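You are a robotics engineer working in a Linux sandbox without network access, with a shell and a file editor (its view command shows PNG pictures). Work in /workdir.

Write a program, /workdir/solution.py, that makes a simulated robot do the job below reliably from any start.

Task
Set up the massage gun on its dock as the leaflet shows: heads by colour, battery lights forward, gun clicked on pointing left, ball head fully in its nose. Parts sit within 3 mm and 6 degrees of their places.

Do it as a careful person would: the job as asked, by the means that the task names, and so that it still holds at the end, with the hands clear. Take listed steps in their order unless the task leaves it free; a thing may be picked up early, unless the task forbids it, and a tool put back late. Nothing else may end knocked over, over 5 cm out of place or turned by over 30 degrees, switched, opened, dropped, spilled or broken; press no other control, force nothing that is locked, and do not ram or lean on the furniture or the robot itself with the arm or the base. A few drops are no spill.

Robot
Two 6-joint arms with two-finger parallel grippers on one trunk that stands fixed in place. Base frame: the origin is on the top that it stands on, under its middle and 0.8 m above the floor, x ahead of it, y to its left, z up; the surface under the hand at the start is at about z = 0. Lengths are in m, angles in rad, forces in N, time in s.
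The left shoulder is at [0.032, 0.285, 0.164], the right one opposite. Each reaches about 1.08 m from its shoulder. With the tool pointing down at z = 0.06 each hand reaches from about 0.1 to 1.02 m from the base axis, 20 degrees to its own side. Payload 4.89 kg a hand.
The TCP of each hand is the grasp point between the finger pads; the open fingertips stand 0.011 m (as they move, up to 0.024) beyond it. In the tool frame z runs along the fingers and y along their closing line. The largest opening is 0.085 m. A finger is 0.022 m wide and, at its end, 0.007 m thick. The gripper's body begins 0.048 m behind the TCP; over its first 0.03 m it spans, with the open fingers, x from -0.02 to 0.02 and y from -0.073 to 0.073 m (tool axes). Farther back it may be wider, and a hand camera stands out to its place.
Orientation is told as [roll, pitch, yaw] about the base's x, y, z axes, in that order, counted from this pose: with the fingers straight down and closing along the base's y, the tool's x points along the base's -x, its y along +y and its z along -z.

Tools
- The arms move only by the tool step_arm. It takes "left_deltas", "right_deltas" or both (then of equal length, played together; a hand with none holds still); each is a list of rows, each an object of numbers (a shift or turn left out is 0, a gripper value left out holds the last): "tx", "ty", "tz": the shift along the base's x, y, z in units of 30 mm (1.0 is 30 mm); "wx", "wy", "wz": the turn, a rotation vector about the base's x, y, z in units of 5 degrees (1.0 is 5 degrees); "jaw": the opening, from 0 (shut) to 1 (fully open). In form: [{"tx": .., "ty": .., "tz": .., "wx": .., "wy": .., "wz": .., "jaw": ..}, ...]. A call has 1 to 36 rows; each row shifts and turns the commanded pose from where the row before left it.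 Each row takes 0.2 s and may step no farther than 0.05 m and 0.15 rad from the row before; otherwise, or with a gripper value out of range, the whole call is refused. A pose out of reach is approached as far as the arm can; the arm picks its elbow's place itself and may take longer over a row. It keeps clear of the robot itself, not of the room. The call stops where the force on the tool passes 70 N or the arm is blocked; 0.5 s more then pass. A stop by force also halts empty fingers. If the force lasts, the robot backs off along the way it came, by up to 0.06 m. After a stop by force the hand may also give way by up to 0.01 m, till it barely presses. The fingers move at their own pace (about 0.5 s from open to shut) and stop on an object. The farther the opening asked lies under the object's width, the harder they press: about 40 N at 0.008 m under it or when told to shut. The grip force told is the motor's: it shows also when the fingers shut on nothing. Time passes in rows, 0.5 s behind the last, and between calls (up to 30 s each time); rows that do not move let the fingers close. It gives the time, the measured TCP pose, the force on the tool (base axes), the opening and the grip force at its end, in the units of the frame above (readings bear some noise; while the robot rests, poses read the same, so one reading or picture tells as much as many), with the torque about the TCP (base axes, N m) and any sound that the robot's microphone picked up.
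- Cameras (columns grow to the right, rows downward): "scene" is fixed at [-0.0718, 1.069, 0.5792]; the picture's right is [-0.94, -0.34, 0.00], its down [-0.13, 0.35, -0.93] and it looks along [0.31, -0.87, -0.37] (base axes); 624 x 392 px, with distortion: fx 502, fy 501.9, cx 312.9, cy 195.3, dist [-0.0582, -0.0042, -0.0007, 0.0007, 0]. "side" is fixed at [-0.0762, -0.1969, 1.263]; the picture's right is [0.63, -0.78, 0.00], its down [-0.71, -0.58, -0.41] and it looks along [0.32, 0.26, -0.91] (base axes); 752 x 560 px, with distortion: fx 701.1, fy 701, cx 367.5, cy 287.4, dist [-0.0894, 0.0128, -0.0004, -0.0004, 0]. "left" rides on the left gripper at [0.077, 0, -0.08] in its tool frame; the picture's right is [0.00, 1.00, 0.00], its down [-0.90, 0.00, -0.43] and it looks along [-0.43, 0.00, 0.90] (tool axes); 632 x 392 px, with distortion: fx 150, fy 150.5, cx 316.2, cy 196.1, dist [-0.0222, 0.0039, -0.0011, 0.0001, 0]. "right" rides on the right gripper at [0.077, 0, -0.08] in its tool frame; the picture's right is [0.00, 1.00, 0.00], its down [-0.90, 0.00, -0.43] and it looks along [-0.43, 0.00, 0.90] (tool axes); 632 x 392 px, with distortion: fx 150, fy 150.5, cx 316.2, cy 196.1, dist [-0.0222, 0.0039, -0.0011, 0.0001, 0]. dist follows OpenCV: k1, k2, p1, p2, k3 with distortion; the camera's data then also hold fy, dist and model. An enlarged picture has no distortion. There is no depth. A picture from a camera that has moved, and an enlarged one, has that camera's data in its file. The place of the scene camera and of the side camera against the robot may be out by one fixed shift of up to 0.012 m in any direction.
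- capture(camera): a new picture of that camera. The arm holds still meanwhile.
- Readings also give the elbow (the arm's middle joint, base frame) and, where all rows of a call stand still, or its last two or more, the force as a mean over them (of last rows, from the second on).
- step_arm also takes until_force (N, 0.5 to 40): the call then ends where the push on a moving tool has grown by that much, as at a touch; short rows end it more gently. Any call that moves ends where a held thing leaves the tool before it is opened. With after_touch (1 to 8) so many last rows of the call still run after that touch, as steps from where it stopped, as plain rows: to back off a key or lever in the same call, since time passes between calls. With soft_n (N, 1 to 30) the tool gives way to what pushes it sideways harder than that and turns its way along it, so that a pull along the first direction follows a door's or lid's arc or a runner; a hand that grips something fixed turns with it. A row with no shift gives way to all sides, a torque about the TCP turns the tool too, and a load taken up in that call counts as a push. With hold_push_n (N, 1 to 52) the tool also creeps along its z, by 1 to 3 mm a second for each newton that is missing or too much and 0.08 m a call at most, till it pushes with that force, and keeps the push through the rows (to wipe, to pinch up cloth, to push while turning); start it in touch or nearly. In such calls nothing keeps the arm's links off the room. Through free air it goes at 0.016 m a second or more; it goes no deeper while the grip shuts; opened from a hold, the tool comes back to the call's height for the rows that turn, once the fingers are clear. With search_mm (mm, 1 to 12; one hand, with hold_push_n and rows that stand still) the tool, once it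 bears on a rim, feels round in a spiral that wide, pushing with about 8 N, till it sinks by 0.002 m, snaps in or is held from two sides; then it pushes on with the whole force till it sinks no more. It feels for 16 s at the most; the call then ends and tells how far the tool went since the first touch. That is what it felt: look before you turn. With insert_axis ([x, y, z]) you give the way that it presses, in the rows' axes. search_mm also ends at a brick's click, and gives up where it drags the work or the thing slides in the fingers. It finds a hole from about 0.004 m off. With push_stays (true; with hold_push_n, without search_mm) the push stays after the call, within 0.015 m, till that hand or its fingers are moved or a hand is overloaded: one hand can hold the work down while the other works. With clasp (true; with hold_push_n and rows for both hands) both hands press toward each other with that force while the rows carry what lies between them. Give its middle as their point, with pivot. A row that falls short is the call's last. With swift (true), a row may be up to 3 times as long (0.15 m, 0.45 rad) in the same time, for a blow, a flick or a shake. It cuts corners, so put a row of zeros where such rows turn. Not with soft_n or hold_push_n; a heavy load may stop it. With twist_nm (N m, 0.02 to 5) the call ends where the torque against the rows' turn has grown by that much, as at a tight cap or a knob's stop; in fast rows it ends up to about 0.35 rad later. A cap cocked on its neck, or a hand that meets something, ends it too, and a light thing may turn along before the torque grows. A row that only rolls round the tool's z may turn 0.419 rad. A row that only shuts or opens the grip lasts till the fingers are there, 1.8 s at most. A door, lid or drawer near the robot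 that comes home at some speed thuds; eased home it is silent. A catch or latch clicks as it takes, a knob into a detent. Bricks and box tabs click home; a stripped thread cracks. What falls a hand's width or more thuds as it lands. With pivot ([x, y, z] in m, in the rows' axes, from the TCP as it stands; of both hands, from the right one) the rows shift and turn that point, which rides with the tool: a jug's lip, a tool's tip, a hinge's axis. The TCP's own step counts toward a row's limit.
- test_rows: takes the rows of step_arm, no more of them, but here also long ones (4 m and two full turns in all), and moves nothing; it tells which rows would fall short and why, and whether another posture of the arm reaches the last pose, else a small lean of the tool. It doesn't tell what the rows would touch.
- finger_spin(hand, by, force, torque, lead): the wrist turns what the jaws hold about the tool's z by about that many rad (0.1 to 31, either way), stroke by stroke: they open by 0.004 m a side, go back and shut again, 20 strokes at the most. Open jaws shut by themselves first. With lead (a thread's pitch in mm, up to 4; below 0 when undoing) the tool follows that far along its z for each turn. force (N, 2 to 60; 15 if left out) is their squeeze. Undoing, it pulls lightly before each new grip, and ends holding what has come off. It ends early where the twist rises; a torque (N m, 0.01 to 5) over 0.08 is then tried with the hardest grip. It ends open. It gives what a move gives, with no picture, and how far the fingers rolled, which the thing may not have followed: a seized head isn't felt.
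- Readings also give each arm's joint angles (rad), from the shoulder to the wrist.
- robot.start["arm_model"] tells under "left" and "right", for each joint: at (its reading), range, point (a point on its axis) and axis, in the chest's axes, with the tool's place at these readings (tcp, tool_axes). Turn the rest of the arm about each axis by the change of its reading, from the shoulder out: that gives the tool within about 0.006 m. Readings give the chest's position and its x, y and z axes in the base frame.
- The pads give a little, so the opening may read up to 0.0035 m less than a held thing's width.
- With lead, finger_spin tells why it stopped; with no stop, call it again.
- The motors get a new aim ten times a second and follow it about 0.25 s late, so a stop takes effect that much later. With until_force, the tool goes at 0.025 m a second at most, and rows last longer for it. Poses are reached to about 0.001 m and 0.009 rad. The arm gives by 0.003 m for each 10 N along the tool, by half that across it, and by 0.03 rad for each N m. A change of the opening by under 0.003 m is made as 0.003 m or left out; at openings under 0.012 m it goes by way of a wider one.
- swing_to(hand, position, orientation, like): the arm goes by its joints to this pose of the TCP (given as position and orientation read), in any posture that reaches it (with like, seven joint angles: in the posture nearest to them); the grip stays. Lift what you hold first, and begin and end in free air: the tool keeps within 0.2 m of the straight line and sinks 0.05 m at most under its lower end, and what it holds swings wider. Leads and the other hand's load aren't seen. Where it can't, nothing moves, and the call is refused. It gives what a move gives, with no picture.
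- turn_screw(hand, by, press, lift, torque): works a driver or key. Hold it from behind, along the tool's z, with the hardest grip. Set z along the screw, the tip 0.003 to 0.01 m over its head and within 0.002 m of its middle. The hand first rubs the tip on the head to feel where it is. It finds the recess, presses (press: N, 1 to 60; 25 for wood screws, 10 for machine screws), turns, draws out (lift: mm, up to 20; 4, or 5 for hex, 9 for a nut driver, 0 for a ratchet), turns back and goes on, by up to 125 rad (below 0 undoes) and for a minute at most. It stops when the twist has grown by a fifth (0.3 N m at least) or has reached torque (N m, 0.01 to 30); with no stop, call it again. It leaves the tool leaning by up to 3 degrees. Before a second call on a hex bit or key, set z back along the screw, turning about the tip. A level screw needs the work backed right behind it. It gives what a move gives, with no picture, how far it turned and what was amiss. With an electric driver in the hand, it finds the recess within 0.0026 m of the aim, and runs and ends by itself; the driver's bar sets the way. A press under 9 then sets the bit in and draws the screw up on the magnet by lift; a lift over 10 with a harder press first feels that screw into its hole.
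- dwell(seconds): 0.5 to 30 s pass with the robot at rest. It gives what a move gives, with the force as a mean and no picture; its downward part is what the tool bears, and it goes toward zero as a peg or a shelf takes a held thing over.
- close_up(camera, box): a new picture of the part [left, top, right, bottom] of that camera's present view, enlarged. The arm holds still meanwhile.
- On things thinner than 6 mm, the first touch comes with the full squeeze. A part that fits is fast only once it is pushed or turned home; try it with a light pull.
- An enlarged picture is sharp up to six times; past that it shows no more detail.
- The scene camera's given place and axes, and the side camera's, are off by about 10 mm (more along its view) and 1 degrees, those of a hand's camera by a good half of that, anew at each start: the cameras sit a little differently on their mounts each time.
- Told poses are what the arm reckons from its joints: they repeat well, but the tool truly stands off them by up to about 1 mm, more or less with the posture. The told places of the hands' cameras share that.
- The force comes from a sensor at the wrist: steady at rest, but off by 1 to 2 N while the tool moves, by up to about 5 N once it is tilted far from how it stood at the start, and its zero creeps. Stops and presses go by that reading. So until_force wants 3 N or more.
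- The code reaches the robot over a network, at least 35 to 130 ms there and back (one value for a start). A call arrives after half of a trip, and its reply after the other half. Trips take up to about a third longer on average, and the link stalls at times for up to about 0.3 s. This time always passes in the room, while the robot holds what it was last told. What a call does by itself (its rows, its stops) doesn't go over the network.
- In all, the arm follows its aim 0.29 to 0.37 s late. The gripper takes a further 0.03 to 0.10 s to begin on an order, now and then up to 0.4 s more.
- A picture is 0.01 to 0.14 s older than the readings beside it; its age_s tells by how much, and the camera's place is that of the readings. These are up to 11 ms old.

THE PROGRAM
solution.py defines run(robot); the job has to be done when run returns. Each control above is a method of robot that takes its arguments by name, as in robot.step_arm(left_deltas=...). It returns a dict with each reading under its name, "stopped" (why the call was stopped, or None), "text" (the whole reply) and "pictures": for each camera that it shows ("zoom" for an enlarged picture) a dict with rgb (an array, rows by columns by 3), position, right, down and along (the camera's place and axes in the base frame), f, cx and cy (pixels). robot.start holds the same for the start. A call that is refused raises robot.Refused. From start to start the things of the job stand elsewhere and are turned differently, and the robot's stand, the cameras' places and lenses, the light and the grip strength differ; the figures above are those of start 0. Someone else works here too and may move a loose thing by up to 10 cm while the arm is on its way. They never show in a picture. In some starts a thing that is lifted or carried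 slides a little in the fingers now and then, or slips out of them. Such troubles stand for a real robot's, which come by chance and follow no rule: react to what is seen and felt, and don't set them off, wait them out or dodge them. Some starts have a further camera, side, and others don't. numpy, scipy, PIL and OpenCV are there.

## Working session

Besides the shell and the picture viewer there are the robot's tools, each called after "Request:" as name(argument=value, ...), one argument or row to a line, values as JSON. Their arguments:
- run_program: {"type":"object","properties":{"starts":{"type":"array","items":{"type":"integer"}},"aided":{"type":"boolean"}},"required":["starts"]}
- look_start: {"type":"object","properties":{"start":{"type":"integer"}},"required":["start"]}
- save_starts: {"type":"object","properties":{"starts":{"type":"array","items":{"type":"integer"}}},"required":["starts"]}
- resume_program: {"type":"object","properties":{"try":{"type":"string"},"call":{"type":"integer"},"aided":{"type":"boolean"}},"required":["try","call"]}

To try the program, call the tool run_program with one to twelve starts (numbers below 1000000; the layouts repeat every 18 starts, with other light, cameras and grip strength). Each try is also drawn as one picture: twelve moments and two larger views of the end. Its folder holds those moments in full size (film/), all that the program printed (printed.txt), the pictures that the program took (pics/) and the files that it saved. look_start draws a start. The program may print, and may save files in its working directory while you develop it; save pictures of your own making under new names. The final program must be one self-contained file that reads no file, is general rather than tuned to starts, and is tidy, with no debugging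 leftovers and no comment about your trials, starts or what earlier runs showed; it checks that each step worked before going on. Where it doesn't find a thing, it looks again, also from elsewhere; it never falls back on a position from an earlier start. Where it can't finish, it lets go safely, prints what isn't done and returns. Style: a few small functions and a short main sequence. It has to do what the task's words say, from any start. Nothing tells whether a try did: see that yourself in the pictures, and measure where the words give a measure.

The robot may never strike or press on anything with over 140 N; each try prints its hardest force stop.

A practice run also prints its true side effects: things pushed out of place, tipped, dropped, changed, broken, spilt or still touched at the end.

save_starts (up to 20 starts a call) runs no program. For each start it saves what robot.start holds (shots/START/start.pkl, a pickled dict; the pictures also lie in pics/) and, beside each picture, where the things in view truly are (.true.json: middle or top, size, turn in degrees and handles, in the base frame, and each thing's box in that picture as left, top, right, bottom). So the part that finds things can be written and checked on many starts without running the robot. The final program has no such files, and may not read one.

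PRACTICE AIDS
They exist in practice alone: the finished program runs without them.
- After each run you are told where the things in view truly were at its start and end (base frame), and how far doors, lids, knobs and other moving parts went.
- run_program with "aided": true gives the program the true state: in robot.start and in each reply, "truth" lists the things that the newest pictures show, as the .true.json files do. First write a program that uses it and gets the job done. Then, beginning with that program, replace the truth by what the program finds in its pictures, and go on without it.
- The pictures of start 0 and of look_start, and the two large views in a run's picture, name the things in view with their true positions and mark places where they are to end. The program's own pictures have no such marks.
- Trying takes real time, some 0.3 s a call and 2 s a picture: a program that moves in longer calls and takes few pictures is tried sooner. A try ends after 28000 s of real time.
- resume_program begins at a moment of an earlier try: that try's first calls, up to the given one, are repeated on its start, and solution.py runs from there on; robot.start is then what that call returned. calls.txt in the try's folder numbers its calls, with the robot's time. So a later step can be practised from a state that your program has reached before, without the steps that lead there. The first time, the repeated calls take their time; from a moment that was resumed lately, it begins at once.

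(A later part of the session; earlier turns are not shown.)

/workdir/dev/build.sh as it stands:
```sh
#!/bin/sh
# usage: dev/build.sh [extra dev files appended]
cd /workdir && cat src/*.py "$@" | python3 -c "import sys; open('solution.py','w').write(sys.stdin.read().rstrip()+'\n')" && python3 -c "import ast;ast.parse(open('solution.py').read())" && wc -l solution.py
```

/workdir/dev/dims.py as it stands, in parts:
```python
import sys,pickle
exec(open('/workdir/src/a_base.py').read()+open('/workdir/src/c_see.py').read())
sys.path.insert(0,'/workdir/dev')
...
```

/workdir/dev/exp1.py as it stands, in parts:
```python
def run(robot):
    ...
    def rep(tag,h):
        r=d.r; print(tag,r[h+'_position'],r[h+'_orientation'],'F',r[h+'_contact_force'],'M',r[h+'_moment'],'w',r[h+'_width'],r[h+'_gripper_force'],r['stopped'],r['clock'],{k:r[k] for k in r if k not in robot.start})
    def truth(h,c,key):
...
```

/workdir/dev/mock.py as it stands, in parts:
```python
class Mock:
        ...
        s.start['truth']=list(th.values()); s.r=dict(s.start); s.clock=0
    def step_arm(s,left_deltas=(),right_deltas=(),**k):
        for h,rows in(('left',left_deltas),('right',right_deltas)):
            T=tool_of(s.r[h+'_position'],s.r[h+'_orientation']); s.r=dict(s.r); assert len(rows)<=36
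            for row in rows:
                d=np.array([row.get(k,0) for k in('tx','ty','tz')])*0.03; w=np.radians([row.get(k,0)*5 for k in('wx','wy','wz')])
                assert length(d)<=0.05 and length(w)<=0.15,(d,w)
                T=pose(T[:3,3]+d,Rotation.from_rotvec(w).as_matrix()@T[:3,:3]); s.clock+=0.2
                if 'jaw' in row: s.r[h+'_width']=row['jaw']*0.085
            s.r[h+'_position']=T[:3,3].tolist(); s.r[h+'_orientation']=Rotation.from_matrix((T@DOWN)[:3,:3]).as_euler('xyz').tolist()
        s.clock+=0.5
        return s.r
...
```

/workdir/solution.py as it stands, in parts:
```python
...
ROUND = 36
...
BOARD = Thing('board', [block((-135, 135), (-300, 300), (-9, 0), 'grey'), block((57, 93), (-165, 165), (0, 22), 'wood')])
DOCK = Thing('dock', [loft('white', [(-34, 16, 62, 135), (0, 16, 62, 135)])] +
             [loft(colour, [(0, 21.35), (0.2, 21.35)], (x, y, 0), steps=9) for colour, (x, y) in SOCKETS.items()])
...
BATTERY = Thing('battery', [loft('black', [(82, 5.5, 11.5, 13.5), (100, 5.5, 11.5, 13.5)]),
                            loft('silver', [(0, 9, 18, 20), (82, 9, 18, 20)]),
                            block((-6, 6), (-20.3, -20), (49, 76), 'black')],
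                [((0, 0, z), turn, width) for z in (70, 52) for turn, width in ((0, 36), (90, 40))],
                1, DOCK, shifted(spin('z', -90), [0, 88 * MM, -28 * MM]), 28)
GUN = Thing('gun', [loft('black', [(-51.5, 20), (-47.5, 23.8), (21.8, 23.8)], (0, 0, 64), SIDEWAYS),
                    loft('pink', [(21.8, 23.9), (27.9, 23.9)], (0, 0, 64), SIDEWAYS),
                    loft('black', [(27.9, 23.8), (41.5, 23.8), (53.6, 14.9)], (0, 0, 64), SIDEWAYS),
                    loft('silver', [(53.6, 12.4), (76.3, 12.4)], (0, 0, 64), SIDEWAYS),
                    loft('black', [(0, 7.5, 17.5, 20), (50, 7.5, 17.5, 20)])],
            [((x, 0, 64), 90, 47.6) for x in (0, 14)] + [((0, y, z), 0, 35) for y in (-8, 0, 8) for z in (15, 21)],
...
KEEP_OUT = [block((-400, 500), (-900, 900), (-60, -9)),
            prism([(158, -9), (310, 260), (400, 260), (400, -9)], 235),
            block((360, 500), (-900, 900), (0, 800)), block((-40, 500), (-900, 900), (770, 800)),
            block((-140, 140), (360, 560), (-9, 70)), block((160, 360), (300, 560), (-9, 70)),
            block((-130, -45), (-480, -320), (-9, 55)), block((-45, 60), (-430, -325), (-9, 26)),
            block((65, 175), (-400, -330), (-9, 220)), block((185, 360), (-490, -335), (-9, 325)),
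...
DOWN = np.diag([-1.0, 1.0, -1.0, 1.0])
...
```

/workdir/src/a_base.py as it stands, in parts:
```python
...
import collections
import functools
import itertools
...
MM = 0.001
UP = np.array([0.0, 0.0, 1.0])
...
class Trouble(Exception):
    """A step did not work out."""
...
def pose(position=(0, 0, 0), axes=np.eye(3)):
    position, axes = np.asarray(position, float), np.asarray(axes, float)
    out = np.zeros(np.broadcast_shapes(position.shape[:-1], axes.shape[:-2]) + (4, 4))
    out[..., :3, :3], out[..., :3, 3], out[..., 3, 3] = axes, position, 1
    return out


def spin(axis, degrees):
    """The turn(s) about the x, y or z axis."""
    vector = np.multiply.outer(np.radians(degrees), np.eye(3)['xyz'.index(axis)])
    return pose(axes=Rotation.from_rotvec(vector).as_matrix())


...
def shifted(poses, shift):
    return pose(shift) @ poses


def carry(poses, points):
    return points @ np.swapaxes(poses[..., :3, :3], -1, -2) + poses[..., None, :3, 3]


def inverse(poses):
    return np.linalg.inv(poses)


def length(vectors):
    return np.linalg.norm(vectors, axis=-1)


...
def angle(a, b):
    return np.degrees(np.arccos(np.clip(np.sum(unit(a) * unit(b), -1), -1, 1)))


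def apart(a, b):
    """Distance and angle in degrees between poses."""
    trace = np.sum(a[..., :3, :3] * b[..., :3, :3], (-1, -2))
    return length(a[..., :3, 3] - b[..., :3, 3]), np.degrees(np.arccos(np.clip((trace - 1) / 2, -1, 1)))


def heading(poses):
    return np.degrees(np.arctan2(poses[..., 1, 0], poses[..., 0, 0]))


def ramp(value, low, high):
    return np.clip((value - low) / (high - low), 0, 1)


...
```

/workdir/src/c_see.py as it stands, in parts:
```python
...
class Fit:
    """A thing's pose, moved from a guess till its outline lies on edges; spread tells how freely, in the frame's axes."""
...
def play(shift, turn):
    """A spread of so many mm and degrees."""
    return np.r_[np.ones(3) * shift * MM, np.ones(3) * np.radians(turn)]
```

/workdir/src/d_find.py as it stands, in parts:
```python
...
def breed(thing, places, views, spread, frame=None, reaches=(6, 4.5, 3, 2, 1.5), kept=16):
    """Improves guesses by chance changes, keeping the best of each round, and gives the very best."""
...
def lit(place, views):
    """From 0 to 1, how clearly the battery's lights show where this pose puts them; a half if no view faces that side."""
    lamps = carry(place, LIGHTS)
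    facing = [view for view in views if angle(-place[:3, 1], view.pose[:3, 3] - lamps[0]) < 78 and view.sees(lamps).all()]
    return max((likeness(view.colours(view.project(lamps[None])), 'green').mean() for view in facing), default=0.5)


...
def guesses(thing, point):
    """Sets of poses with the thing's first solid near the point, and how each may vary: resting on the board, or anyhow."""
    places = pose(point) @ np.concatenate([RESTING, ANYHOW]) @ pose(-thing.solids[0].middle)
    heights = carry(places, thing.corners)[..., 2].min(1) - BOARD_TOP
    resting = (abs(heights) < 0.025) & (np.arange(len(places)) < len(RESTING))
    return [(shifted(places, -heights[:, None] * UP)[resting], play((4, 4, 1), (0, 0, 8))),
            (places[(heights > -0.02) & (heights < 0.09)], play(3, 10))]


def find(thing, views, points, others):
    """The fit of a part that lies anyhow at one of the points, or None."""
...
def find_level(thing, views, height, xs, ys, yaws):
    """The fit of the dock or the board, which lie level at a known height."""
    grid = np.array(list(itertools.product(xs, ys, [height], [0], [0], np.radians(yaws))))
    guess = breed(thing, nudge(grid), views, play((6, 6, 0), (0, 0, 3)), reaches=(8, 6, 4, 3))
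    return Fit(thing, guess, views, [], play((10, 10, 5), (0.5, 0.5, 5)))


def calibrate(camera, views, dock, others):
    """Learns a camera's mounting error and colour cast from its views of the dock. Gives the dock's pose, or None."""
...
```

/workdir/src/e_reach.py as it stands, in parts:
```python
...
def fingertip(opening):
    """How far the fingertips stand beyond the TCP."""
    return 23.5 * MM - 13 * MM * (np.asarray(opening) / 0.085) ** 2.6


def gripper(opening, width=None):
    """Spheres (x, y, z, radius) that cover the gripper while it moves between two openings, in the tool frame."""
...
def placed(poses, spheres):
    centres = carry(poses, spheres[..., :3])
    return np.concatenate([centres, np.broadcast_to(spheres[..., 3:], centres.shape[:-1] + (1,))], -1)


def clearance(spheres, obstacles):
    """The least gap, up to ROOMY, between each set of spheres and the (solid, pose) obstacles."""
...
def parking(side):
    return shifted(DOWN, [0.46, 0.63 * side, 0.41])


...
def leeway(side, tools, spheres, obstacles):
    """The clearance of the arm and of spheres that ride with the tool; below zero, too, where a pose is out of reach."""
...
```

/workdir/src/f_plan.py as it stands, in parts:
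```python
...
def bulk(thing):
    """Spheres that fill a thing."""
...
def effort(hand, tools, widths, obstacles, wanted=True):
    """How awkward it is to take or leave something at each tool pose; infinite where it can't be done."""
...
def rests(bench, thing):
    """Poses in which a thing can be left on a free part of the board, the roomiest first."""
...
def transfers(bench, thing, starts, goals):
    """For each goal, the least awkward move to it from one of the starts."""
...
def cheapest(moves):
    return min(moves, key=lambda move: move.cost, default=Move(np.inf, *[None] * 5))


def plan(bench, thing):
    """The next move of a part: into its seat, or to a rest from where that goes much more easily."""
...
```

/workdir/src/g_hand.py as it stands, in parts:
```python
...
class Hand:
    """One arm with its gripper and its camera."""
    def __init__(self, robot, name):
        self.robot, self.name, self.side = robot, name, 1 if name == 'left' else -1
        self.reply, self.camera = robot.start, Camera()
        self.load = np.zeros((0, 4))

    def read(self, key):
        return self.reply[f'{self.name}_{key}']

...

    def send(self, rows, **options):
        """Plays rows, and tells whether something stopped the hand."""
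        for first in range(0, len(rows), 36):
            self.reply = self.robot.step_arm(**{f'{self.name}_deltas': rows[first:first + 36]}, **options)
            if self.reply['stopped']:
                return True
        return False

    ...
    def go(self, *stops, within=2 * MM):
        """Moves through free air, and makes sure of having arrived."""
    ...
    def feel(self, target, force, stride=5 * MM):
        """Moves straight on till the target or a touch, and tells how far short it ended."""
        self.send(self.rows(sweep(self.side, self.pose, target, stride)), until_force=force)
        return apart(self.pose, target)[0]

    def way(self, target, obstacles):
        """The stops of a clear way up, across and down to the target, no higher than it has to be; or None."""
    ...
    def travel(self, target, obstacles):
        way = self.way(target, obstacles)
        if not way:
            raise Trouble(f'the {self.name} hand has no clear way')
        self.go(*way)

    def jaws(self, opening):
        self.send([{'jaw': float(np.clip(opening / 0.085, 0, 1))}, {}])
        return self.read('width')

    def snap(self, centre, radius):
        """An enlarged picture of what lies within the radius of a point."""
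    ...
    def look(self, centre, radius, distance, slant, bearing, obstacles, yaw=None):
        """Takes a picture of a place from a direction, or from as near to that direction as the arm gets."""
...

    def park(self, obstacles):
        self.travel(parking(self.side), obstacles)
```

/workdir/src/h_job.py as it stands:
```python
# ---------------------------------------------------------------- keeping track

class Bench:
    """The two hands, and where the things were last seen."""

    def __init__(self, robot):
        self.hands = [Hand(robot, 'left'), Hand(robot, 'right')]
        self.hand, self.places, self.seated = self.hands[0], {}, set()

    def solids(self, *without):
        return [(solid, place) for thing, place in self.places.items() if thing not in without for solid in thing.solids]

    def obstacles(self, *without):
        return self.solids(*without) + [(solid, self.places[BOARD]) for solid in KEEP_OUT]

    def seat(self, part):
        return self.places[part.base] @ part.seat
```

```bash
cd /workdir && sed -n 1,22p dev/exp_head.py | cut -c1-260; sed -n 8,24p runs/010_start4/printed.txt | cut -c1-170; ls runs/012_start4; cut -c1-190 runs/012_start4/printed.txt | head -50
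```

```text
def run(robot):
    d=Dev(robot)
    for hh in ('left','right'): d.cmd[hh][3]=np.degrees(d.r[hh+'_orientation'][2])
    def go(h,p,a=(0,0,0),**k):
        d.move(h,p,a,quiet=True,**k)
        P,R=d.pose(h); e=np.array(p)-P; w=Rot.from_matrix(ori(*a)@R.T).as_rotvec()
        if np.linalg.norm(e)>0.002 or np.linalg.norm(w)>0.02: print('off',h,p,a,e.round(4),w.round(3),d.r['stopped'])
    def rep(tag,h):
        r=d.r; print(tag,r[h+'_position'],r[h+'_orientation'],'F',r.get(h+'_mean force',r[h+'_contact_force']),'M',r[h+'_moment'],'w',r[h+'_width'],r['stopped'],{k:r[k] for k in r if k not in robot.start and 'mean force' not in k and 'joints allow' not in k},[
    def truth(h,c,*keys):
        d.snap(h,c,0.08,keys[0])
        print('   truth',[(t['name'],t['centre'],t['yaw'],t['tilt']) for t in d.shots[-1]['truth'] if t['name'] in keys])
    def creep(h,vec,n,fmax=50):
        vec=np.array(vec,float)
        for k in range(n):
            d.r=robot.step_arm(**{h+'_deltas':[dict(zip(['tx','ty','tz'],[v/0.03 for v in vec])),{},{}]}); d.cmd[h][:3]+=vec
            rep('  c',h)
            if np.linalg.norm(d.r[h+'_contact_force'])>fmax or d.r['stopped']: break
  c [0.2658, 0.0876, 0.1736] [0.0, 0.0, -1.569] F [-0.12, 0.14, -3.44] M [0.07, -0.02, 0.0] w 0.0476 None {} []
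  c [0.2657, 0.0878, 0.1714] [0.0, 0.0, -1.569] F [-0.25, 0.11, -3.45] M [0.03, -0.07, 0.02] w 0.0476 None {} []
  c [0.2657, 0.0879, 0.1698] [0.002, 0.0, -1.569] F [-0.13, 0.39, -2.66] M [0.05, -0.09, 0.01] w 0.0476 None {} []
  c [0.2658, 0.088, 0.1697] [0.002, 0.0, -1.569] F [-0.26, 0.17, 2.22] M [-0.01, 0.0, 0.01] w 0.0476 None {} []
  c [0.2654, 0.088, 0.1697] [0.003, 0.0, -1.569] F [0.67, 0.4, 7.2] M [-0.05, -0.04, 0.02] w 0.0476 None {} []
  c [0.2659, 0.0878, 0.1696] [0.0, 0.002, -1.569] F [-1.09, 0.67, 11.97] M [-0.07, 0.03, 0.02] w 0.0476 None {} []
  c [0.2658, 0.0881, 0.1695] [0.002, 0.002, -1.569] F [0.24, -0.62, 16.42] M [-0.17, 0.04, 0.01] w 0.0476 None {} []
  c [0.266, 0.0879, 0.1695] [0.002, 0.003, -1.569] F [-0.28, 0.26, 20.51] M [-0.23, 0.09, 0.02] w 0.0476 None {} []
  c [0.2663, 0.0881, 0.1694] [0.002, 0.003, -1.569] F [-0.73, -0.85, 24.93] M [-0.14, 0.27, 0.02] w 0.0476 None {} []
  c [0.2665, 0.0883, 0.1694] [0.002, 0.005, -1.569] F [-1.55, -0.64, 27.84] M [-0.17, 0.2, 0.02] w 0.0476 None {} []
  c [0.2663, 0.0886, 0.1685] [0.0, 0.005, -1.569] F [-2.99, -1.63, 32.15] M [-0.11, 0.16, -0.01] w 0.0476 None {'heard': 'snap'} ['heard: snap']
  c [0.2663, 0.0889, 0.1684] [0.001, 0.007, -1.569] F [-3.0, -2.12, 35.03] M [-0.12, 0.2, -0.01] w 0.0476 None {} []
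  c [0.2662, 0.089, 0.1683] [0.005, 0.011, -1.569] F [-3.33, -2.41, 39.46] M [-0.05, 0.06, -0.01] w 0.0476 None {} []
   truth [('battery pack', [0.266, 0.088, 0.065], -90.0, 0), ('ball massage head', [0.25, 0.231, 0.029], -91.0, 90), ('massage gun', [0.266, 0.1, 0.141], -90.0, 0), ('cha
  c [0.266, 0.0889, 0.1683] [0.007, 0.012, -1.569] F [-0.77, -1.0, 32.76] M [0.05, -0.06, 0.01] w 0.0476 None {} []
  c [0.2659, 0.0889, 0.1683] [0.009, 0.012, -1.569] F [-0.5, -0.18, 25.95] M [0.09, -0.13, 0.01] w 0.0476 None {} []
  c [0.2661, 0.0889, 0.1683] [0.007, 0.012, -1.569] F [-0.7, 0.51, 19.09] M [0.22, -0.17, 0.01] w 0.0476 None {} []
calls.txt
film
film.png
pics
printed.txt
shots.pkl
solution.py
hold [0.2657, 0.0647, 0.1666] [0.0, -0.442, 1.572] F [-1.37, 0.77, 2.11] M [-0.12, -0.14, -0.01] w 0.0476 None {} []
  c [0.2654, 0.1942, 0.1711] [0.0, 0.0, -1.569] F [0.32, -0.51, -0.56] M [0.09, 0.02, -0.01] w 0.0357 None {} []
  c [0.2654, 0.1917, 0.1709] [0.0, 0.0, -1.569] F [0.04, 0.4, 0.1] M [-0.04, 0.05, -0.01] w 0.0357 None {} []
  c [0.2659, 0.1912, 0.171] [0.0, 0.0, -1.569] F [-0.31, 3.6, 0.35] M [-0.06, 0.03, -0.01] w 0.0357 None {} []
  c [0.2657, 0.1905, 0.1713] [0.002, 0.005, -1.567] F [-1.27, 9.02, 1.26] M [0.08, -0.08, 0.04] w 0.0357 None {} []
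     other [0.2658, 0.0636, 0.1665] [0.002, -0.447, 1.569] F [-0.01, -3.35, 1.89] M [0.19, -0.07, -0.08] w 0.0476 None {} []
   truth [('battery pack', [0.265, 0.087, 0.065], -90.0, 0), ('ball massage head', [0.266, 0.176, 0.161], -170.0, 90), ('massage gun', [0.266, 0.098, 0.141], -90.0, 0), ('charging dock', [0.
  c [0.2658, 0.1899, 0.1719] [0.002, 0.01, -1.567] F [-1.53, 14.9, 2.48] M [0.11, -0.04, 0.03] w 0.0357 None {} []
  c [0.2663, 0.1893, 0.1724] [0.002, 0.014, -1.567] F [-2.32, 19.51, 4.78] M [0.11, -0.01, 0.01] w 0.0357 None {} []
  c [0.2661, 0.1883, 0.1729] [0.002, 0.018, -1.567] F [-2.1, 23.69, 4.99] M [0.24, -0.02, 0.0] w 0.0357 None {} []
  c [0.2658, 0.1875, 0.1735] [0.004, 0.021, -1.567] F [-1.34, 29.57, 7.7] M [0.3, -0.06, 0.02] w 0.0357 None {} []
     other [0.2661, 0.0608, 0.1663] [0.0, -0.448, 1.57] F [-0.96, -14.17, 2.59] M [0.26, -0.2, -0.06] w 0.0476 None {} []
   truth [('battery pack', [0.265, 0.086, 0.065], -90.0, 2), ('ball massage head', [0.266, 0.173, 0.163], -143.0, 89), ('massage gun', [0.266, 0.096, 0.142], -90.0, 2), ('charging dock', [0.
  c [0.266, 0.1864, 0.1743] [0.004, 0.023, -1.571] F [-1.39, 33.94, 9.87] M [0.37, -0.01, 0.07] w 0.0357 None {} []
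  c [0.2665, 0.1857, 0.1748] [0.004, 0.025, -1.573] F [-2.76, 37.42, 11.3] M [0.41, -0.08, 0.0] w 0.0357 None {} []
  c [0.2665, 0.1834, 0.1747] [0.004, 0.026, -1.574] F [-1.81, 39.61, 11.92] M [0.41, -0.05, -0.02] w 0.0357 None {} []
  c [0.2666, 0.1819, 0.1743] [0.004, 0.026, -1.574] F [-1.45, 39.92, 12.16] M [0.34, -0.02, -0.01] w 0.0357 None {} []
     other [0.2662, 0.0587, 0.1665] [0.0, -0.441, 1.569] F [-0.66, -22.98, 3.09] M [0.15, -0.2, -0.06] w 0.0476 None {} []
   truth [('battery pack', [0.266, 0.085, 0.066], -90.0, 2), ('ball massage head', [0.266, 0.171, 0.165], -131.0, 88), ('massage gun', [0.266, 0.094, 0.142], -90.0, 2), ('charging dock', [0.
  c [0.2664, 0.1797, 0.1741] [0.004, 0.026, -1.574] F [-1.38, 40.04, 11.19] M [0.46, 0.01, -0.02] w 0.0357 None {} []
  c [0.2661, 0.1784, 0.1739] [0.004, 0.026, -1.572] F [-0.95, 39.82, 10.72] M [0.43, -0.07, -0.01] w 0.0357 None {} []
  c [0.2661, 0.1764, 0.1738] [0.004, 0.026, -1.572] F [-0.94, 40.63, 9.32] M [0.44, -0.11, -0.01] w 0.0357 None {} []
  c [0.2661, 0.1744, 0.1734] [0.004, 0.026, -1.572] F [-0.72, 41.15, 9.21] M [0.33, -0.07, -0.02] w 0.0357 None {} []
     other [0.266, 0.0572, 0.1664] [0.0, -0.44, 1.57] F [-0.92, -28.04, 3.61] M [0.13, -0.2, 0.01] w 0.0476 None {} []
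   truth [('battery pack', [0.266, 0.084, 0.066], -90.0, 3), ('ball massage head', [0.266, 0.169, 0.166], -127.0, 87), ('massage gun', [0.266, 0.092, 0.142], -90.0, 3), ('charging dock', [0.
  c [0.266, 0.1753, 0.1726] [0.004, 0.019, -1.573] F [0.22, 29.92, 5.04] M [0.22, 0.03, 0.03] w 0.0357 None {} []
  c [0.2658, 0.1768, 0.1715] [0.004, 0.012, -1.573] F [0.76, 17.74, 1.5] M [0.29, -0.09, 0.08] w 0.0357 None {} []
  c [0.2658, 0.1783, 0.1708] [0.002, 0.005, -1.573] F [1.22, 8.37, -1.6] M [0.16, 0.03, 0.08] w 0.0357 None {} []
  c [0.2655, 0.1806, 0.1704] [0.001, 0.002, -1.574] F [0.07, 0.22, -2.68] M [0.17, -0.06, 0.0] w 0.0357 None {} []
  c [0.265, 0.1838, 0.1711] [0.001, 0.002, -1.576] F [-0.03, -1.38, -2.13] M [0.16, -0.03, -0.01] w 0.0357 None {} []
  c [0.2655, 0.188, 0.1708] [0.001, 0.0, -1.576] F [0.14, -0.91, -0.81] M [0.13, -0.01, -0.01] w 0.0357 None {} []
  c [0.2658, 0.1927, 0.1708] [0.001, 0.0, -1.576] F [-0.39, -0.76, -0.47] M [0.14, -0.08, -0.01] w 0.0357 None {} []
  c [0.2656, 0.1964, 0.1714] [0.001, 0.0, -1.576] F [0.16, -0.71, -0.83] M [0.11, 0.0, -0.01] w 0.0357 None {} []
  c [0.2653, 0.2002, 0.1712] [0.001, 0.0, -1.576] F [-0.38, -0.98, -0.79] M [0.17, -0.05, -0.02] w 0.0357 None {} []
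   truth [('battery pack', [0.266, 0.086, 0.065], -90.0, 0), ('ball massage head', [0.266, 0.195, 0.163], -127.0, 87), ('massage gun', [0.266, 0.098, 0.141], -90.0, 0), ('charging dock', [0.
```

```bash
cd /workdir && python3 - <<'E'
s=open('src/g_hand.py').read()
s=s.replace('''        self.load = np.zeros((0, 4))
''','''        self.load, self.clicked = np.zeros((0, 4)), False
''')
s=s.replace('''**options)
            if self.reply['stopped']:''','''**options)
            self.clicked |= any(sound in str(self.reply.get('heard')) for sound in ('snap', 'click'))
            if self.reply['stopped']:''')
s=s.replace('''
    def park(self, obstacles):
        self.travel(parking(self.side), obstacles)
''','')
open('src/g_hand.py','w').write(s)
s=open('src/d_find.py').read()
s=s.replace("places[(heights > -0.02) & (heights < 0.09)]","places[heights > -0.02]")
open('src/d_find.py','w').write(s)
E
cat > src/h_bench.py <<'E'
# ---------------------------------------------------------------- keeping track

STATIONS = [(0, 30, -120, -110), (0, 30, -20, 0), (0, 0, 0, 110),
            (0.23, 35, 180, 180), (0.23, 35, 90, 180), (0.23, 35, 0, 0), (0.23, 35, -100, 0)]
HAUNTS = MM * np.array([(x, y, 40) for x in (0, -170, 120) for y in (0, -200, 200, -380, 380)])
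SPACE = MM * np.mgrid[-280:190:7, -480:480:7, -4:185:7].reshape(3, -1).T


class Bench:
    """The two hands, and where the things were last seen. One hand works while the other is parked."""

    def __init__(self, robot):
        self.hands = [Hand(robot, 'left'), Hand(robot, 'right')]
        self.hand, self.places, self.seated, self.clicked = self.hands[0], {}, set(), False

    def solids(self, *without):
        return [(solid, place) for thing, place in self.places.items() if thing not in without for solid in thing.solids]

    def obstacles(self, *without):
        return self.solids(*without) + [(solid, self.places[BOARD]) for solid in KEEP_OUT]

    def wary(self):
        """The obstacles for a hand that looks about, and can't be sure where the loose parts are."""
        return self.obstacles() + [(UNSEEN, self.places[BOARD])]

    def seat(self, part):
        return self.places[part.base] @ part.seat

    def use(self, hand):
        if hand is not self.hand:
            self.hand.travel(parking(self.hand.side), self.wary())
        self.hand = hand
        return hand

    def note(self, thing, place):
        """Records where a thing is; what sits on it goes along."""
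        for rider in (part for part in self.seated if part.base is thing and thing in self.places):
            self.note(rider, place @ inverse(self.places[thing]) @ self.places[rider])
        self.places[thing] = place

    def forget(self, part):
        self.places.pop(part, None)
        self.seated.discard(part)

    def confirm(self, thing, views, spread, held=()):
        """Whether the views show a thing close to where it should be; if so its place is refined."""
        fit = Fit(thing, self.places[thing], views, self.solids(thing) + list(held), spread)
        if fit.share > 0.45 and fit.matched > 40:
            self.note(thing, fit.place)
            return True
        return False

    def review(self, views):
        """Forgets the loose parts that the views show to be gone, and tells whether there were any."""
        fits = {part: Fit(part, self.places[part], views, self.solids(part), play(2, 3), reaches=(3, 1))
                for part in PARTS if part in self.places and part not in self.seated}
        gone = [part for part, fit in fits.items() if fit.share < 0.3 and fit.visible > 3 * part.radius / MM]
        for part in gone:
            self.forget(part)
        return bool(gone)

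    def identify(self, views):
        """Finds in the views what it can of the parts whose places aren't known."""
        for part in (part for part in PARTS if part not in self.places):
            points = carry(self.places[BOARD], SPACE)
            points = points[clearance(np.insert(points, 3, 0, 1)[:, None], self.solids()) > 4 * MM]
            fit = find(part, views, points, self.solids())
            if fit and fit.merit > 0.48:
                self.places[part] = fit.place

    def look_round(self, centre, radius, bearings, slant=35):
        """Views of a place from several sides."""
        if centre[1] * self.hand.side < -0.15:
            self.use(self.hands[int(centre[1] < 0)])
        return [view for bearing in bearings
                for view in self.hand.look(centre, radius, 0.17 + radius, slant, bearing, self.wary())]

    def search(self, wanted, near):
        """Looks for a part round a point, then farther and farther away; others that have moved are picked up on the way."""
        haunts = carry(self.places[BOARD], HAUNTS)
        for centre in [np.r_[near[:2], 0.05], *haunts[np.argsort(length(haunts - near))]]:
            views = self.look_round(centre, 0.16, (180, 90, 0, -90))
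            self.review(views)
            self.identify(views)
            if wanted in self.places:
                return
        raise Trouble(f'the {wanted.name} is nowhere to be seen')

    def follow_dock(self, views, held=()):
        """Refines the dock's place, finding it anew if it has been moved."""
        if not self.confirm(DOCK, views, play((4, 4, 0.3), (0.05, 0.05, 2)), held):
            x, y = self.places[DOCK][:2, 3, None] + np.arange(-0.12, 0.12, 0.012)
            fit = find_level(DOCK, self.look_round(self.places[DOCK][:3, 3], 0.2, (180, 0)), DOCK_TOP, x, y, range(-40, 41, 10))
            if fit.share > 0.5:
                self.note(DOCK, fit.place)
            raise Trouble('the dock was not seen where it had been')

    def is_home(self, part):
        """Whether a part was last seen well within the allowed distance and angle of its seat."""
        if part not in self.places or part.base not in self.places:
            return False
        place, seats = self.places[part], self.seat(part) @ part.alike
        turn = np.min(abs((heading(inverse(seats) @ place) + 180) % 360 - 180)) if part.fold != ROUND else 0
        return apart(place, seats[0])[0] < 2.8 * MM and angle(place[:3, 2], seats[0, :3, 2]) < 6 and turn < 4.5


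def find_board(bench):
    """Raises both hands, and finds the dock and the board from above."""
    left, right = bench.hands
    right.go(shifted(right.pose, UP * max(0.38 - right.pose[2, 3], 0)), parking(right.side))
    left.go(shifted(left.pose, UP * max(0.38 - left.pose[2, 3], 0)))
    for y in (0, 0.2, -0.15):
        left.go(shifted(DOWN, [0.38, y, 0.38]))
        views, around = [left.snap(np.array([0.32, y, 0]), 0.3)], np.arange(-0.18, 0.18, 0.012)
        dock = find_level(DOCK, views, DOCK_TOP, 0.3 + around, y + 1.5 * around, range(-40, 41, 10))
        board = find_level(BOARD, views, BOARD_TOP, dock.place[0, 3] + around, dock.place[1, 3] + around, range(-16, 17, 8))
        if dock.share > 0.7 and board.share > 0.45:
            bench.places.update({DOCK: level(dock.place, DOCK_TOP), BOARD: level(board.place, BOARD_TOP)})
            return
    raise Trouble('the dock is nowhere to be seen')


def survey(bench, hand):
    """Pictures the middle of the board and the hand's own end of it, and calibrates the hand's camera on the dock."""
    bench.use(hand)
    for _ in range(3):
        middle, central, outer = carry(bench.places[BOARD], 0.04 * UP[None])[0], [], []
        for out, slant, bearing, yaw in STATIONS:
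            aim = middle + [0, out * hand.side, 0]
            for view in hand.look(aim, 0.15, 0.32, slant, bearing * hand.side, bench.wary(), yaw * hand.side):
                central.append(hand.snap(middle, 0.15) if out else view)
                outer += [view] * bool(out)
        dock = calibrate(hand.camera, central, bench.places[DOCK], [])
        if dock is not None:
            bench.places[DOCK] = dock
            board = Fit(BOARD, bench.places[BOARD], central + outer, bench.solids(BOARD), play(10, 2), reaches=(12, 6, 3, 1))
            bench.places[BOARD] = level(board.place, BOARD_TOP)
            return central + outer
        with contextlib.suppress(Trouble):
            bench.follow_dock(central[-1:])
    raise Trouble(f'the {hand.name} camera could not be calibrated')


E
cat > src/i_job.py <<'E'
# ---------------------------------------------------------------- handling

PECKS = MM * np.array([(0, 0, 0), (0, 0, 0), (1.6, 0, 0), (-1.6, 0, 0), (0, 1.6, 0), (0, -1.6, 0),
                       (2, 2, 0), (-2, -2, 0), (2, -2, 0), (-2, 2, 0)])
HOVER = 12 * MM


def holding(hand, move):
    return abs(hand.read('width') - move.width + MM) < 4 * MM


def withdraw(hand):
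    hand.go(hand.pose @ BACK, within=5 * MM)


def let_go(hand, move):
    hand.jaws(move.width + 2 * GAP)
    hand.load = np.zeros((0, 4))
    withdraw(hand)


def pick(bench, part, move):
    """Takes a part and lifts it clear, having made sure that it and its neighbours are still where they were."""
    hand, centre = bench.use(move.hand), part.centre(move.start)
    hand.jaws(move.width + 2 * GAP)
    hand.travel(move.start @ move.grasp @ BACK, bench.obstacles())
    bench.note(part, move.start)
    there = bench.confirm(part, [hand.snap(centre, part.radius + 0.015)], play((3, 3, 0.5), (0.7, 0.7, 2)))
    if not there or length(part.centre(bench.places[part]) - centre) > 4 * MM:
        bench.forget(part)
        raise Trouble(f'the {part.name} is not where it was')
    if bench.review([hand.snap(centre, 0.15)]):
        raise Trouble(f'something near the {part.name} has moved')
    target, out = bench.places[part] @ move.grasp, way_out(bench, part, move.start)
    hand.go(target @ pose(-0.05 * UP), within=MM)
    missed = hand.feel(target, 6) > 2.5 * MM
    bench.forget(part)
    if missed:
        withdraw(hand)
        raise Trouble(f'the fingers met something on their way to the {part.name}')
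    hand.jaws(move.width - 9 * MM)
    if not holding(hand, move):
        let_go(hand, move)
        raise Trouble(f'the fingers did not close on the {part.name}')
    hand.load = placed(inverse(move.grasp), bulk(part))
    hand.go(shifted(hand.pose, out * (part.depth + HOVER)), within=5 * MM)


def way_out(bench, part, place):
    """The direction in which a part leaves a pose: along its own axis from its seat, else upward."""
    return place[:3, 2] if part.base in bench.places and apart(place, bench.seat(part))[0] < 0.02 else UP


def gauge(bench, part, move, grasp):
    """The tool's pose in the frame of the held part, as the hand's camera shows it."""
    hand, guess = move.hand, move.hand.pose @ inverse(grasp)
    views, frame = [hand.snap(part.centre(guess), part.radius + 0.012)], hand.pose @ pose(0.012 * UP)
    slid = breed(part, np.array([guess] * 16), views, play((6, 0, 6), (0, 12, 0)), frame)
    firm, loose = (Fit(part, start, views, bench.solids(), play((1.5, 1, 1.5), (0.7, 2, 0.7)), frame) for start in (guess, slid))
    fit = loose if loose.merit > firm.merit + 0.08 else firm
    if not holding(hand, move) or fit.share < 0.25:
        raise Trouble(f'the {part.name} has slipped')
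    hand.load = placed(inverse(hand.pose) @ fit.place, bulk(part))
    return inverse(fit.place) @ hand.pose


def aim(bench, part, base, goal, grasp):
    """Where a held part has to go, by a fresh look at the dock and at what takes the part."""
    hand, on_base = bench.hand, inverse(bench.places[base]) @ goal
    held = [(solid, hand.pose @ inverse(grasp)) for solid in part.solids]
    if base is not BOARD:
        bench.follow_dock([hand.snap(np.r_[goal[:2, 3], DOCK_TOP], 0.11)], held)
    if base is GUN and not bench.confirm(GUN, [hand.snap(goal[:3, 3], 0.06)], play(1, 0.7), held):
        raise Trouble('the gun was not seen where it had been')
    return bench.places[base] @ on_base


def put(bench, part, move, goal):
    """Brings a held part to a pose, feels it in, trying round about if it lands on a rim, and lets go."""
    hand, grasp, out = move.hand, move.grasp, way_out(bench, part, goal)
    base = BOARD if out is UP else part.base
    force, beyond = (3, 10 * MM) if base is GUN else (6, 4 * MM)
    hand.travel(shifted(goal, out * (part.depth + HOVER)) @ grasp, bench.obstacles())
    for peck in PECKS:
        grasp = gauge(bench, part, move, grasp)
        goal = aim(bench, part, base, goal, grasp)
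        target = goal @ pose(peck) @ grasp
        if leeway(hand.side, target[None], gripper(move.width), bench.obstacles())[0] < -MM:
            raise Trouble(f'the {part.name} has slid too far in the fingers')
        hand.go(shifted(target, out * (part.depth + 5 * MM)), within=MM)
        hand.clicked = False
        hand.feel(shifted(target, -out * beyond), force, MM)
        short = (hand.pose[:3, 3] - target[:3, 3]) @ out
        if short < 4 * MM:
            break
        hand.go(shifted(target, out * (part.depth + HOVER)))
    else:
        raise Trouble(f'the {part.name} would not go in')
    if base is GUN and short < 0:
        hand.feel(shifted(hand.pose, -out * short), 10, MM)
    bench.clicked |= base is BATTERY and hand.clicked
    bench.places[part] = goal
    let_go(hand, move)


def press_gun(bench):
    """Presses the gun onto the battery with the shut fingertips till it clicks."""
    top = bench.places[GUN] @ pose([0, 0, 0.088 + fingertip(0)])
    tools = top @ spin('z', [0, 90, 180, 270]) @ DOWN
    costs = [effort(hand, tools, np.zeros(4), bench.obstacles(GUN)) + (hand is not bench.hand) for hand in bench.hands]
    side, turn = np.unravel_index(np.argmin(costs), (2, 4))
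    hand, tool = bench.use(bench.hands[side]), tools[turn]
    hand.jaws(0)
    hand.travel(tool @ pose(-0.015 * UP), bench.obstacles())
    hand.feel(tool @ pose(6 * MM * UP), 4, MM)
    touched, hand.clicked = apart(hand.pose, tool)[0] < 4 * MM, False
    for _ in range(12):
        if not touched or hand.clicked or length(hand.read('contact_force')) > 58:
            break
        hand.send([{'tz': -0.05}, {'tz': -0.05}, {}])
    bench.clicked = hand.clicked
    hand.send([{'tz': 0.3}] * 3)
    withdraw(hand)
    hand.jaws(0.085)


def inspect(bench, parts):
    """Looks at parts from two sides, and records which of them sit in their seats."""
    centre = np.mean([part.centre(bench.places[part]) for part in parts], 0)
    radius = 0.11 + 0.005 * len(parts)
    views = bench.look_round(centre, radius, (180, 70 * np.sign(centre[1] - bench.places[DOCK][1, 3])), 42)
    bench.follow_dock(views)
    for part in parts:
        bench.seated.discard(part)
        if not bench.confirm(part, views, play(3, 6)) or part is BATTERY and lit(bench.places[part], views) < 0.3:
            bench.forget(part)
        elif bench.is_home(part):
            bench.seated.add(part)
    bench.review(views)


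def transfer(bench, part, move):
    """Carries out a move. If the part can't be put down at its goal it goes back to where it was."""
    try:
        pick(bench, part, move)
        put(bench, part, move, move.goal)
    except Trouble:
        if len(move.hand.load):
            set_down(bench, part, move)
        raise
    inspect(bench, [part])


def set_down(bench, part, move):
    """Frees the hand: the part goes back to its old place or, failing that, is lowered to where it touches."""
    hand = move.hand
    if holding(hand, move):
        with contextlib.suppress(Trouble):
            put(bench, part, move, move.start)
    if len(hand.load):
        if holding(hand, move):
            hand.feel(shifted(hand.pose, -UP * (hand.pose[2, 3] - 0.035)), 4, 3 * MM)
        let_go(hand, move)
    bench.forget(part)


def make_room(bench, part):
    """Moves aside the nearest loose neighbour of a part that the fingers can't get at."""
    centre = part.centre(bench.places[part])
    loose = {other: length(other.centre(bench.places[other]) - centre) - other.radius
             for other in PARTS if other in bench.places and other not in bench.seated and other is not part}
    for other in sorted(loose, key=loose.get)[:3]:
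        places = rests(bench, other)
        places = places[length(other.centre(places) - centre) > 0.15][:120]
        move = cheapest(transfers(bench, other, bench.places[other] @ other.alike, places)) if len(places) else cheapest([])
        if loose[other] < 0.08 and move.cost < np.inf:
            return transfer(bench, other, move)
    raise Trouble(f'the fingers cannot get at the {part.name}')


def is_done(bench, part):
    return part in bench.seated and (part is not GUN or bench.clicked)


def advance(bench, part):
    """Takes the next step toward having a part in its seat."""
    missing = [other for other in PARTS if other not in bench.places and other not in bench.lost]
    if missing:
        bench.search(missing[0])
    elif part is GUN and bench.is_home(GUN, 4.5 * MM) and not bench.clicked:
        press_gun(bench)
        inspect(bench, [GUN])
    elif bench.is_home(part):
        inspect(bench, [part])
    elif (move := plan(bench, part)).cost < np.inf:
        transfer(bench, part, move)
    else:
        make_room(bench, part)


def install(bench, part):
    """Works on a part till it sits in its seat, or too much has gone wrong."""
    for _ in range(10):
        if is_done(bench, part) or part in bench.lost or part.base is not DOCK and not is_done(bench, part.base):
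            return
        try:
            advance(bench, part)
        except Trouble as trouble:
            print(f'{part.name}: {trouble}')


def run(robot):
    bench = Bench(robot)
    try:
        find_board(bench)
        bench.identify([view for hand in bench.hands for view in survey(bench, hand)])
        for _ in range(3):
            for part in PARTS:
                install(bench, part)
            with contextlib.suppress(Trouble):
                inspect(bench, [part for part in PARTS if part in bench.seated] or [DOCK])
            if all(is_done(bench, part) for part in PARTS):
                break
        bench.hand.travel(parking(bench.hand.side), bench.wary())
    except (Trouble, robot.Refused) as trouble:
        print(f'Stopped: {trouble}')
    undone = [part.name for part in PARTS if not is_done(bench, part)]
    print('Not done: ' + ', '.join(undone) if undone else 'The massage gun is set up.')
E
rm src/h_job.py
python3 - <<'E'
s=open('/workdir/src/h_bench.py').read()
s=s.replace('''        self.hand, self.places, self.seated, self.clicked = self.hands[0], {}, set(), False
''','''        self.hand, self.places, self.traces = self.hands[0], {}, {}
        self.seated, self.lost, self.clicked = set(), set(), False
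''')
s=s.replace('''        self.places.pop(part, None)
''','''        if part in self.places:
            self.traces[part] = part.centre(self.places.pop(part))
''')
s=s.replace('''    def search(self, wanted, near):
        """Looks for a part round a point, then farther and farther away; others that have moved are picked up on the way."""
        haunts = carry(self.places[BOARD], HAUNTS)
''','''    def search(self, wanted):
        """Looks for a part where it was last, then farther and farther away; others that have moved turn up on the way."""
        haunts = carry(self.places[BOARD], HAUNTS)
        near = self.traces.get(wanted, haunts[0])
''')
s=s.replace('''        raise Trouble(f'the {wanted.name} is nowhere''','''        self.lost.add(wanted)
        raise Trouble(f'the {wanted.name} is nowhere''')
s=s.replace('''                self.places[part] = fit.place
''','''                self.places[part] = fit.place
                self.lost.discard(part)
''')
s=s.replace("def is_home(self, part):","def is_home(self, part, within=2.8 * MM):").replace("[0] < 2.8 * MM and","[0] < within and")
open('/workdir/src/h_bench.py','w').write(s)
s=open('/workdir/src/a_base.py').read()
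s=s.replace("import functools","import contextlib\nimport functools")
s=s.replace('''def ramp(''','''def level(place, height):
    return shifted(spin('z', heading(place)), [*place[:2, 3], height])


def ramp(''')
open('/workdir/src/a_base.py','w').write(s)
E
python3 - <<'E'
import json,glob
f=glob.glob('/workdir/shots/0/pics/*.true.json')[0]; d=json.load(open(f)); print(d.keys()); print([t for t in d['things'] if 'gun' in t['name'] or 'fork' in t['name']][:3])
E
```

```text
dict_keys(['time_s', 'things'])
[{'name': 'fork massage head', 'centre': [0.395, -0.088, 0.047], 'size': [0.042, 0.023, 0.067], 'yaw': -90.0, 'tilt': 0, 'foot_top_z': [0.013, 0.08], 'box': [478, 319, 502, 341]}, {'name': 'massage gun', 'centre': [0.278, -0.182, 0.053], 'size': [0.128, 0.048, 0.088], 'yaw': 0.0, 'tilt': 0, 'foot_top_z': [0.009, 0.097], 'box': [468, 374, 528, 444]}, {'name': 'massage gun leaflet', 'centre': [0.568, 0.05, 0.133], 'size': [0.42, 0.193, 0.265], 'yaw': -90.0, 'tilt': 0, 'foot_top_z': [0.0, 0.265], 'box': [369, 90, 627, 333]}]
```

```bash
cd /workdir && cat > dev/spy.py <<'E'


# ======== development wrapper
import pickle,time,traceback
_run=run
_N={t:('battery pack' if t is BATTERY else 'massage gun' if t is GUN else t.name.replace(' head',' massage head')) for t in PARTS}; _N[DOCK]='charging dock'
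_S=dict(calls=0,truth={},bench=None,t0=time.time(),views=[],clock=0); _log=open('log.txt','w',buffering=1)
def log(*a): print('[%d %.0fs]'%(_S['calls'],time.time()-_S['t0']),*a,file=_log)
def r1(v): return np.round(v,1).tolist()
def err(th,place):
    tr=_S['truth'].get(_N.get(th))
    if not tr: return ''
    dy=(heading(place)+(-90 if th is DOCK else 0)-tr['yaw']+180/th.fold)%(360/th.fold)-180/th.fold
    return 'err %s tilt %.1f/%d%s'%(r1((th.centre(place)-tr['centre'])*1000),angle(place[:3,2],UP),tr['tilt'],'' if th.fold==ROUND else ' dyaw %.1f'%dy)
class Spy:
    def __init__(s,robot): s.r=robot; s.start=robot.start; s.Refused=robot.Refused
    def step_arm(s,**k):
        r=s.r.step_arm(**k); _S['calls']+=1; h='left' if 'left_deltas' in k else 'right'
        if r['stopped'] or r.get('heard'): log('   reply',h,str(r['stopped'])[:70],r.get('heard'),'F',r[h+'_contact_force'],'at',r[h+'_position'],'w',r[h+'_width'])
        return r
    def close_up(s,**k):
        r=s.r.close_up(**k); _S['calls']+=1
        for t in r.get('truth',[]): _S['truth'][t['name']]=t
        return r
def wrap(owner,name,after=None,before=None):
    f=globals()[name] if owner is None else getattr(owner,name)
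    def g(*a,**k):
        if before: before(*a,**k)
        try: r=f(*a,**k)
        except Trouble as e:
            if not getattr(e,'told',0): log('!! TROUBLE in',name,':',e); e.told=1
            raise
        if after: after(r,*a,**k)
        return r
    if owner is None: globals()[name]=g
    else: setattr(owner,name,g)
def state(b): return dict(places={t.name:p for t,p in b.places.items()},seated=[t.name for t in b.seated],clicked=b.clicked,hand=b.hand.name,cams=[dict(h.camera.__dict__) for h in b.hands],traces={t.name:p for t,p in b.traces.items()})
def keep(b): pickle.dump(state(b),open('state_%d.pkl'%_S['calls'],'wb'))
def _snap(v,h,c,r):
    v.no=_S['calls']
    pickle.dump(dict(hand=h.name,png=cv2.imencode('.png',_S['pic']['rgb'])[1],pic={k:x for k,x in _S['pic'].items() if k!='rgb'},tool=h.pose,width=h.read('width'),target=c,cam=dict(h.camera.__dict__),truth=dict(_S['truth']),state=state(_S['bench'])),open('view_%d.pkl'%v.no,'wb'))
wrap(View,'__init__',lambda r,v,p,*a:_S.update(pic=p))
wrap(Hand,'snap',_snap)
wrap(Bench,'__init__',lambda r,b,robot:_S.update(bench=b))
wrap(Fit,'__init__',lambda r,f,*a,**k:_S.update(fit=f,fits=(_S.get('fits',[])+[f])[-2:]))
wrap(Bench,'confirm',lambda r,b,th,views,*a,**k:log('  confirm',th.name,r,[v.no for v in views],'share %.2f vis %d'%(_S['fit'].share,_S['fit'].visible),err(th,_S['fit'].place)))
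wrap(Bench,'review',lambda r,b,views:r and log('  REVIEW: gone',[t.name for t in PARTS if t not in b.places],[v.no for v in views]))
wrap(Bench,'search',before=lambda b,w:log('search',w.name))
wrap(None,'find',lambda f,th,views,*a:log('  find',th.name,len(views),f and 'merit %.2f %s at %s'%(f.merit,err(th,f.place),th.centre(f.place).round(3).tolist())))
wrap(None,'calibrate',lambda r,c,*a:log('calibrate',r1(c.error[:3]*1000),np.degrees(c.error[3:]).round(2).tolist(),r is not None and err(DOCK,r)))
def _mv(b,p,m):
    A,B=m.start@m.grasp,m.goal@m.grasp; keep(b)
    log('== MOVE',p.name,m.hand.name,'cost %.1f w %.0f lean %.0f/%.0f'%(m.cost,m.width*1000,angle(A[:3,2],-UP),angle(B[:3,2],-UP)),'from',p.centre(m.start).round(3).tolist(),'to',p.centre(m.goal).round(3).tolist(),'cam',r1(B[:3,0]))
wrap(None,'transfer',before=_mv)
wrap(None,'pick',lambda r,b,p,m:log('  picked w',m.hand.read('width'),'grip',m.hand.read('gripper_force')))
def _g(g,b,p,m,old):
    d=inverse(m.grasp)@g; e=inverse(g)@m.grasp; o=(inverse(g)@np.r_[0,0,0,1]-inverse(m.grasp)@np.r_[0,0,0,1])[:3]
    log('  gauge [%d]'%_S['calls'],'shares',[round(float(f.share),2) for f in _S['fits']],'vis %d'%_S['fit'].visible,'tip shift',r1(o*1000),'rot',r1(np.degrees(Rotation.from_matrix(e[:3,:3]).as_rotvec())),err(p,m.hand.pose@inverse(g)))
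wrap(None,'gauge',_g)
wrap(Hand,'feel',lambda r,h,t,f,*a:log('  feel short %.1f'%(r*1000),'off',r1((h.pose[:3,3]-t[:3,3])*1000),'F',h.read('contact_force')))
def _ins(r,b,parts):
    for p in parts:
        if p in b.places and p in PARTS:
            d=inverse(b.seat(p))@b.places[p]; tr=_S['truth'].get(_N[p],{})
            log('  inspected',p.name,'seated' if p in b.seated else 'NOT SEATED',r1(d[:3,3]*1000),'tilt %.1f yaw %.1f'%(angle(d[:3,2],UP),(heading(d)+180/p.fold)%(360/p.fold)-180/p.fold),'| true',tr.get('centre'),tr.get('yaw'),tr.get('tilt'))
    keep(b)
wrap(None,'inspect',_ins)
wrap(None,'press_gun',lambda r,b:log('  pressed, clicked',b.clicked),lambda b:(keep(b),log('== PRESS')))
for _n in ('put','aim','advance','survey','find_board','make_room','set_down'): wrap(None,_n)
def run(robot):
    if globals().get('RESUME'):
        def find_board(b):
            st=RESUME; T={t.name:t for t in PARTS+[DOCK,BOARD]}
            b.places={T[k]:np.array(v) for k,v in st['places'].items()}; b.seated={T[k] for k in st['seated']}; b.clicked=st['clicked']; b.hand=b.hands[st['hand']=='right']
            b.traces={T[k]:np.array(v) for k,v in st['traces'].items()}
            for h,c in zip(b.hands,st['cams']): h.camera.error=np.array(c['error']); h.camera.gains=np.float32(c['gains'])
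        globals().update(find_board=find_board,survey=lambda b,h:[])
    try: _run(Spy(robot))
    except Exception: log(traceback.format_exc()); raise
    log('END')
E
dev/build.sh dev/spy.py; cat > /tmp/m.py <<'E'
import os; os.chdir('/tmp')
exec(open('/workdir/solution.py').read())
print('ok')
E
python3 /tmp/m.py; python3 -m pyflakes solution.py 2>&1 | head
```

```text
1297 solution.py
ok
python3.13: No module named pyflakes
```

Request:
run_program(
  starts=[4],
  aided=true,
)

```text
start 4: the program ran to its end; ended at 808 s after 370 calls; force stops 0; side effects: none; picture: runs/017_start4/film.png
truly, at the start (base frame, m): flat massage head middle [0.395, -0.028, 0.037], turned -90.0 degrees; bullet massage head middle [0.395, 0.138, 0.047], turned -90.0 degrees; fork massage head middle [0.395, -0.138, 0.047], turned -90.0 degrees; wedge massage head middle [0.395, 0.082, 0.046], turned -90.0 degrees; cushion massage head middle [0.395, -0.083, 0.041], turned -90.0 degrees; spiked massage head middle [0.395, 0.027, 0.041], turned -90.0 degrees; battery pack middle [0.448, 0.267, 0.059], turned -1.0 degrees; ball massage head middle [0.25, 0.231, 0.029], turned -90.0 degrees; massage gun middle [0.278, -0.232, 0.053], turned 0.0 degrees; mat spray trigger middle [0.41, -0.369, 0.18], turned to -0.0 degrees (shut 0.0, open 20.0); foam roller middle [0.58, -0.41, 0.165], turned 0.0 degrees; mat spray middle [0.44, -0.365, 0.112], turned 8.0 degrees; massage gun leaflet middle [0.568, 0.0, 0.133], turned -90.0 degrees; sponge middle [0.325, -0.375, 0.016]; add key middle [0.231, -0.355, 0.059], slid to -0.0 (shut 0.0, open 0.002); start key middle [0.231, -0.395, 0.059], slid to -0.0 (shut 0.0, open 0.002)
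truly, at the end (base frame, m): flat massage head middle [0.294, 0.012, 0.049], turned -99.0 degrees; bullet massage head middle [0.294, -0.045, 0.059], turned -88.0 degrees; fork massage head middle [0.295, -0.102, 0.059], turned -90.0 degrees; wedge massage head middle [0.236, 0.012, 0.058], turned -90.0 degrees; cushion massage head middle [0.236, -0.045, 0.053], turned -77.0 degrees; spiked massage head middle [0.237, -0.102, 0.053], turned -90.0 degrees; battery pack middle [0.265, 0.088, 0.065], turned -88.0 degrees; ball massage head middle [0.261, 0.179, 0.159], turned 159.0 degrees; massage gun middle [0.264, 0.1, 0.141], turned -88.0 degrees; foam roller middle [0.58, -0.41, 0.165], turned 0.0 degrees; mat spray trigger middle [0.41, -0.369, 0.18], turned to -0.0 degrees (shut 0.0, open 20.0); massage ball middle [0.532, -0.622, 0.038], turned 0.0 degrees; massage ball middle [0.532, -0.558, 0.038], turned 0.0 degrees; massage ball middle [0.587, -0.59, 0.038], turned 0.0 degrees; ball bowl middle [0.55, -0.59, 0.028], turned 0.0 degrees; stretch strap middle [0.381, -0.549, 0.019], its own corners [[0.218, -0.515, 0.002], [0.411, -0.57, 0.001], [0.411, -0.57, 0.041], [0.218, -0.475, 0.002]], 21% lying open
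truly, parts that move: mat spray trigger turns from 0 (shut) to 20 (open) degrees: -0 at the start, -0 to -0 on the way, -0 at the end; add key slides from 0 (shut) to 2 (open) mm: -0 at the start, -0 to -0 on the way, -0 at the end; start key slides from 0 (shut) to 2 (open) mm: -0 at the start, -0 to -0 on the way, -0 at the end; middle bench drawer slides from 0 (shut) to 360 (open) mm: 0 at the start, 0 to 0 on the way, 0 at the end; clear key slides from 0 (shut) to 2 (open) mm: -0 at the start, -0 to -0 on the way, -0 at the end
Not done: bullet head, cushion head, ball head
```

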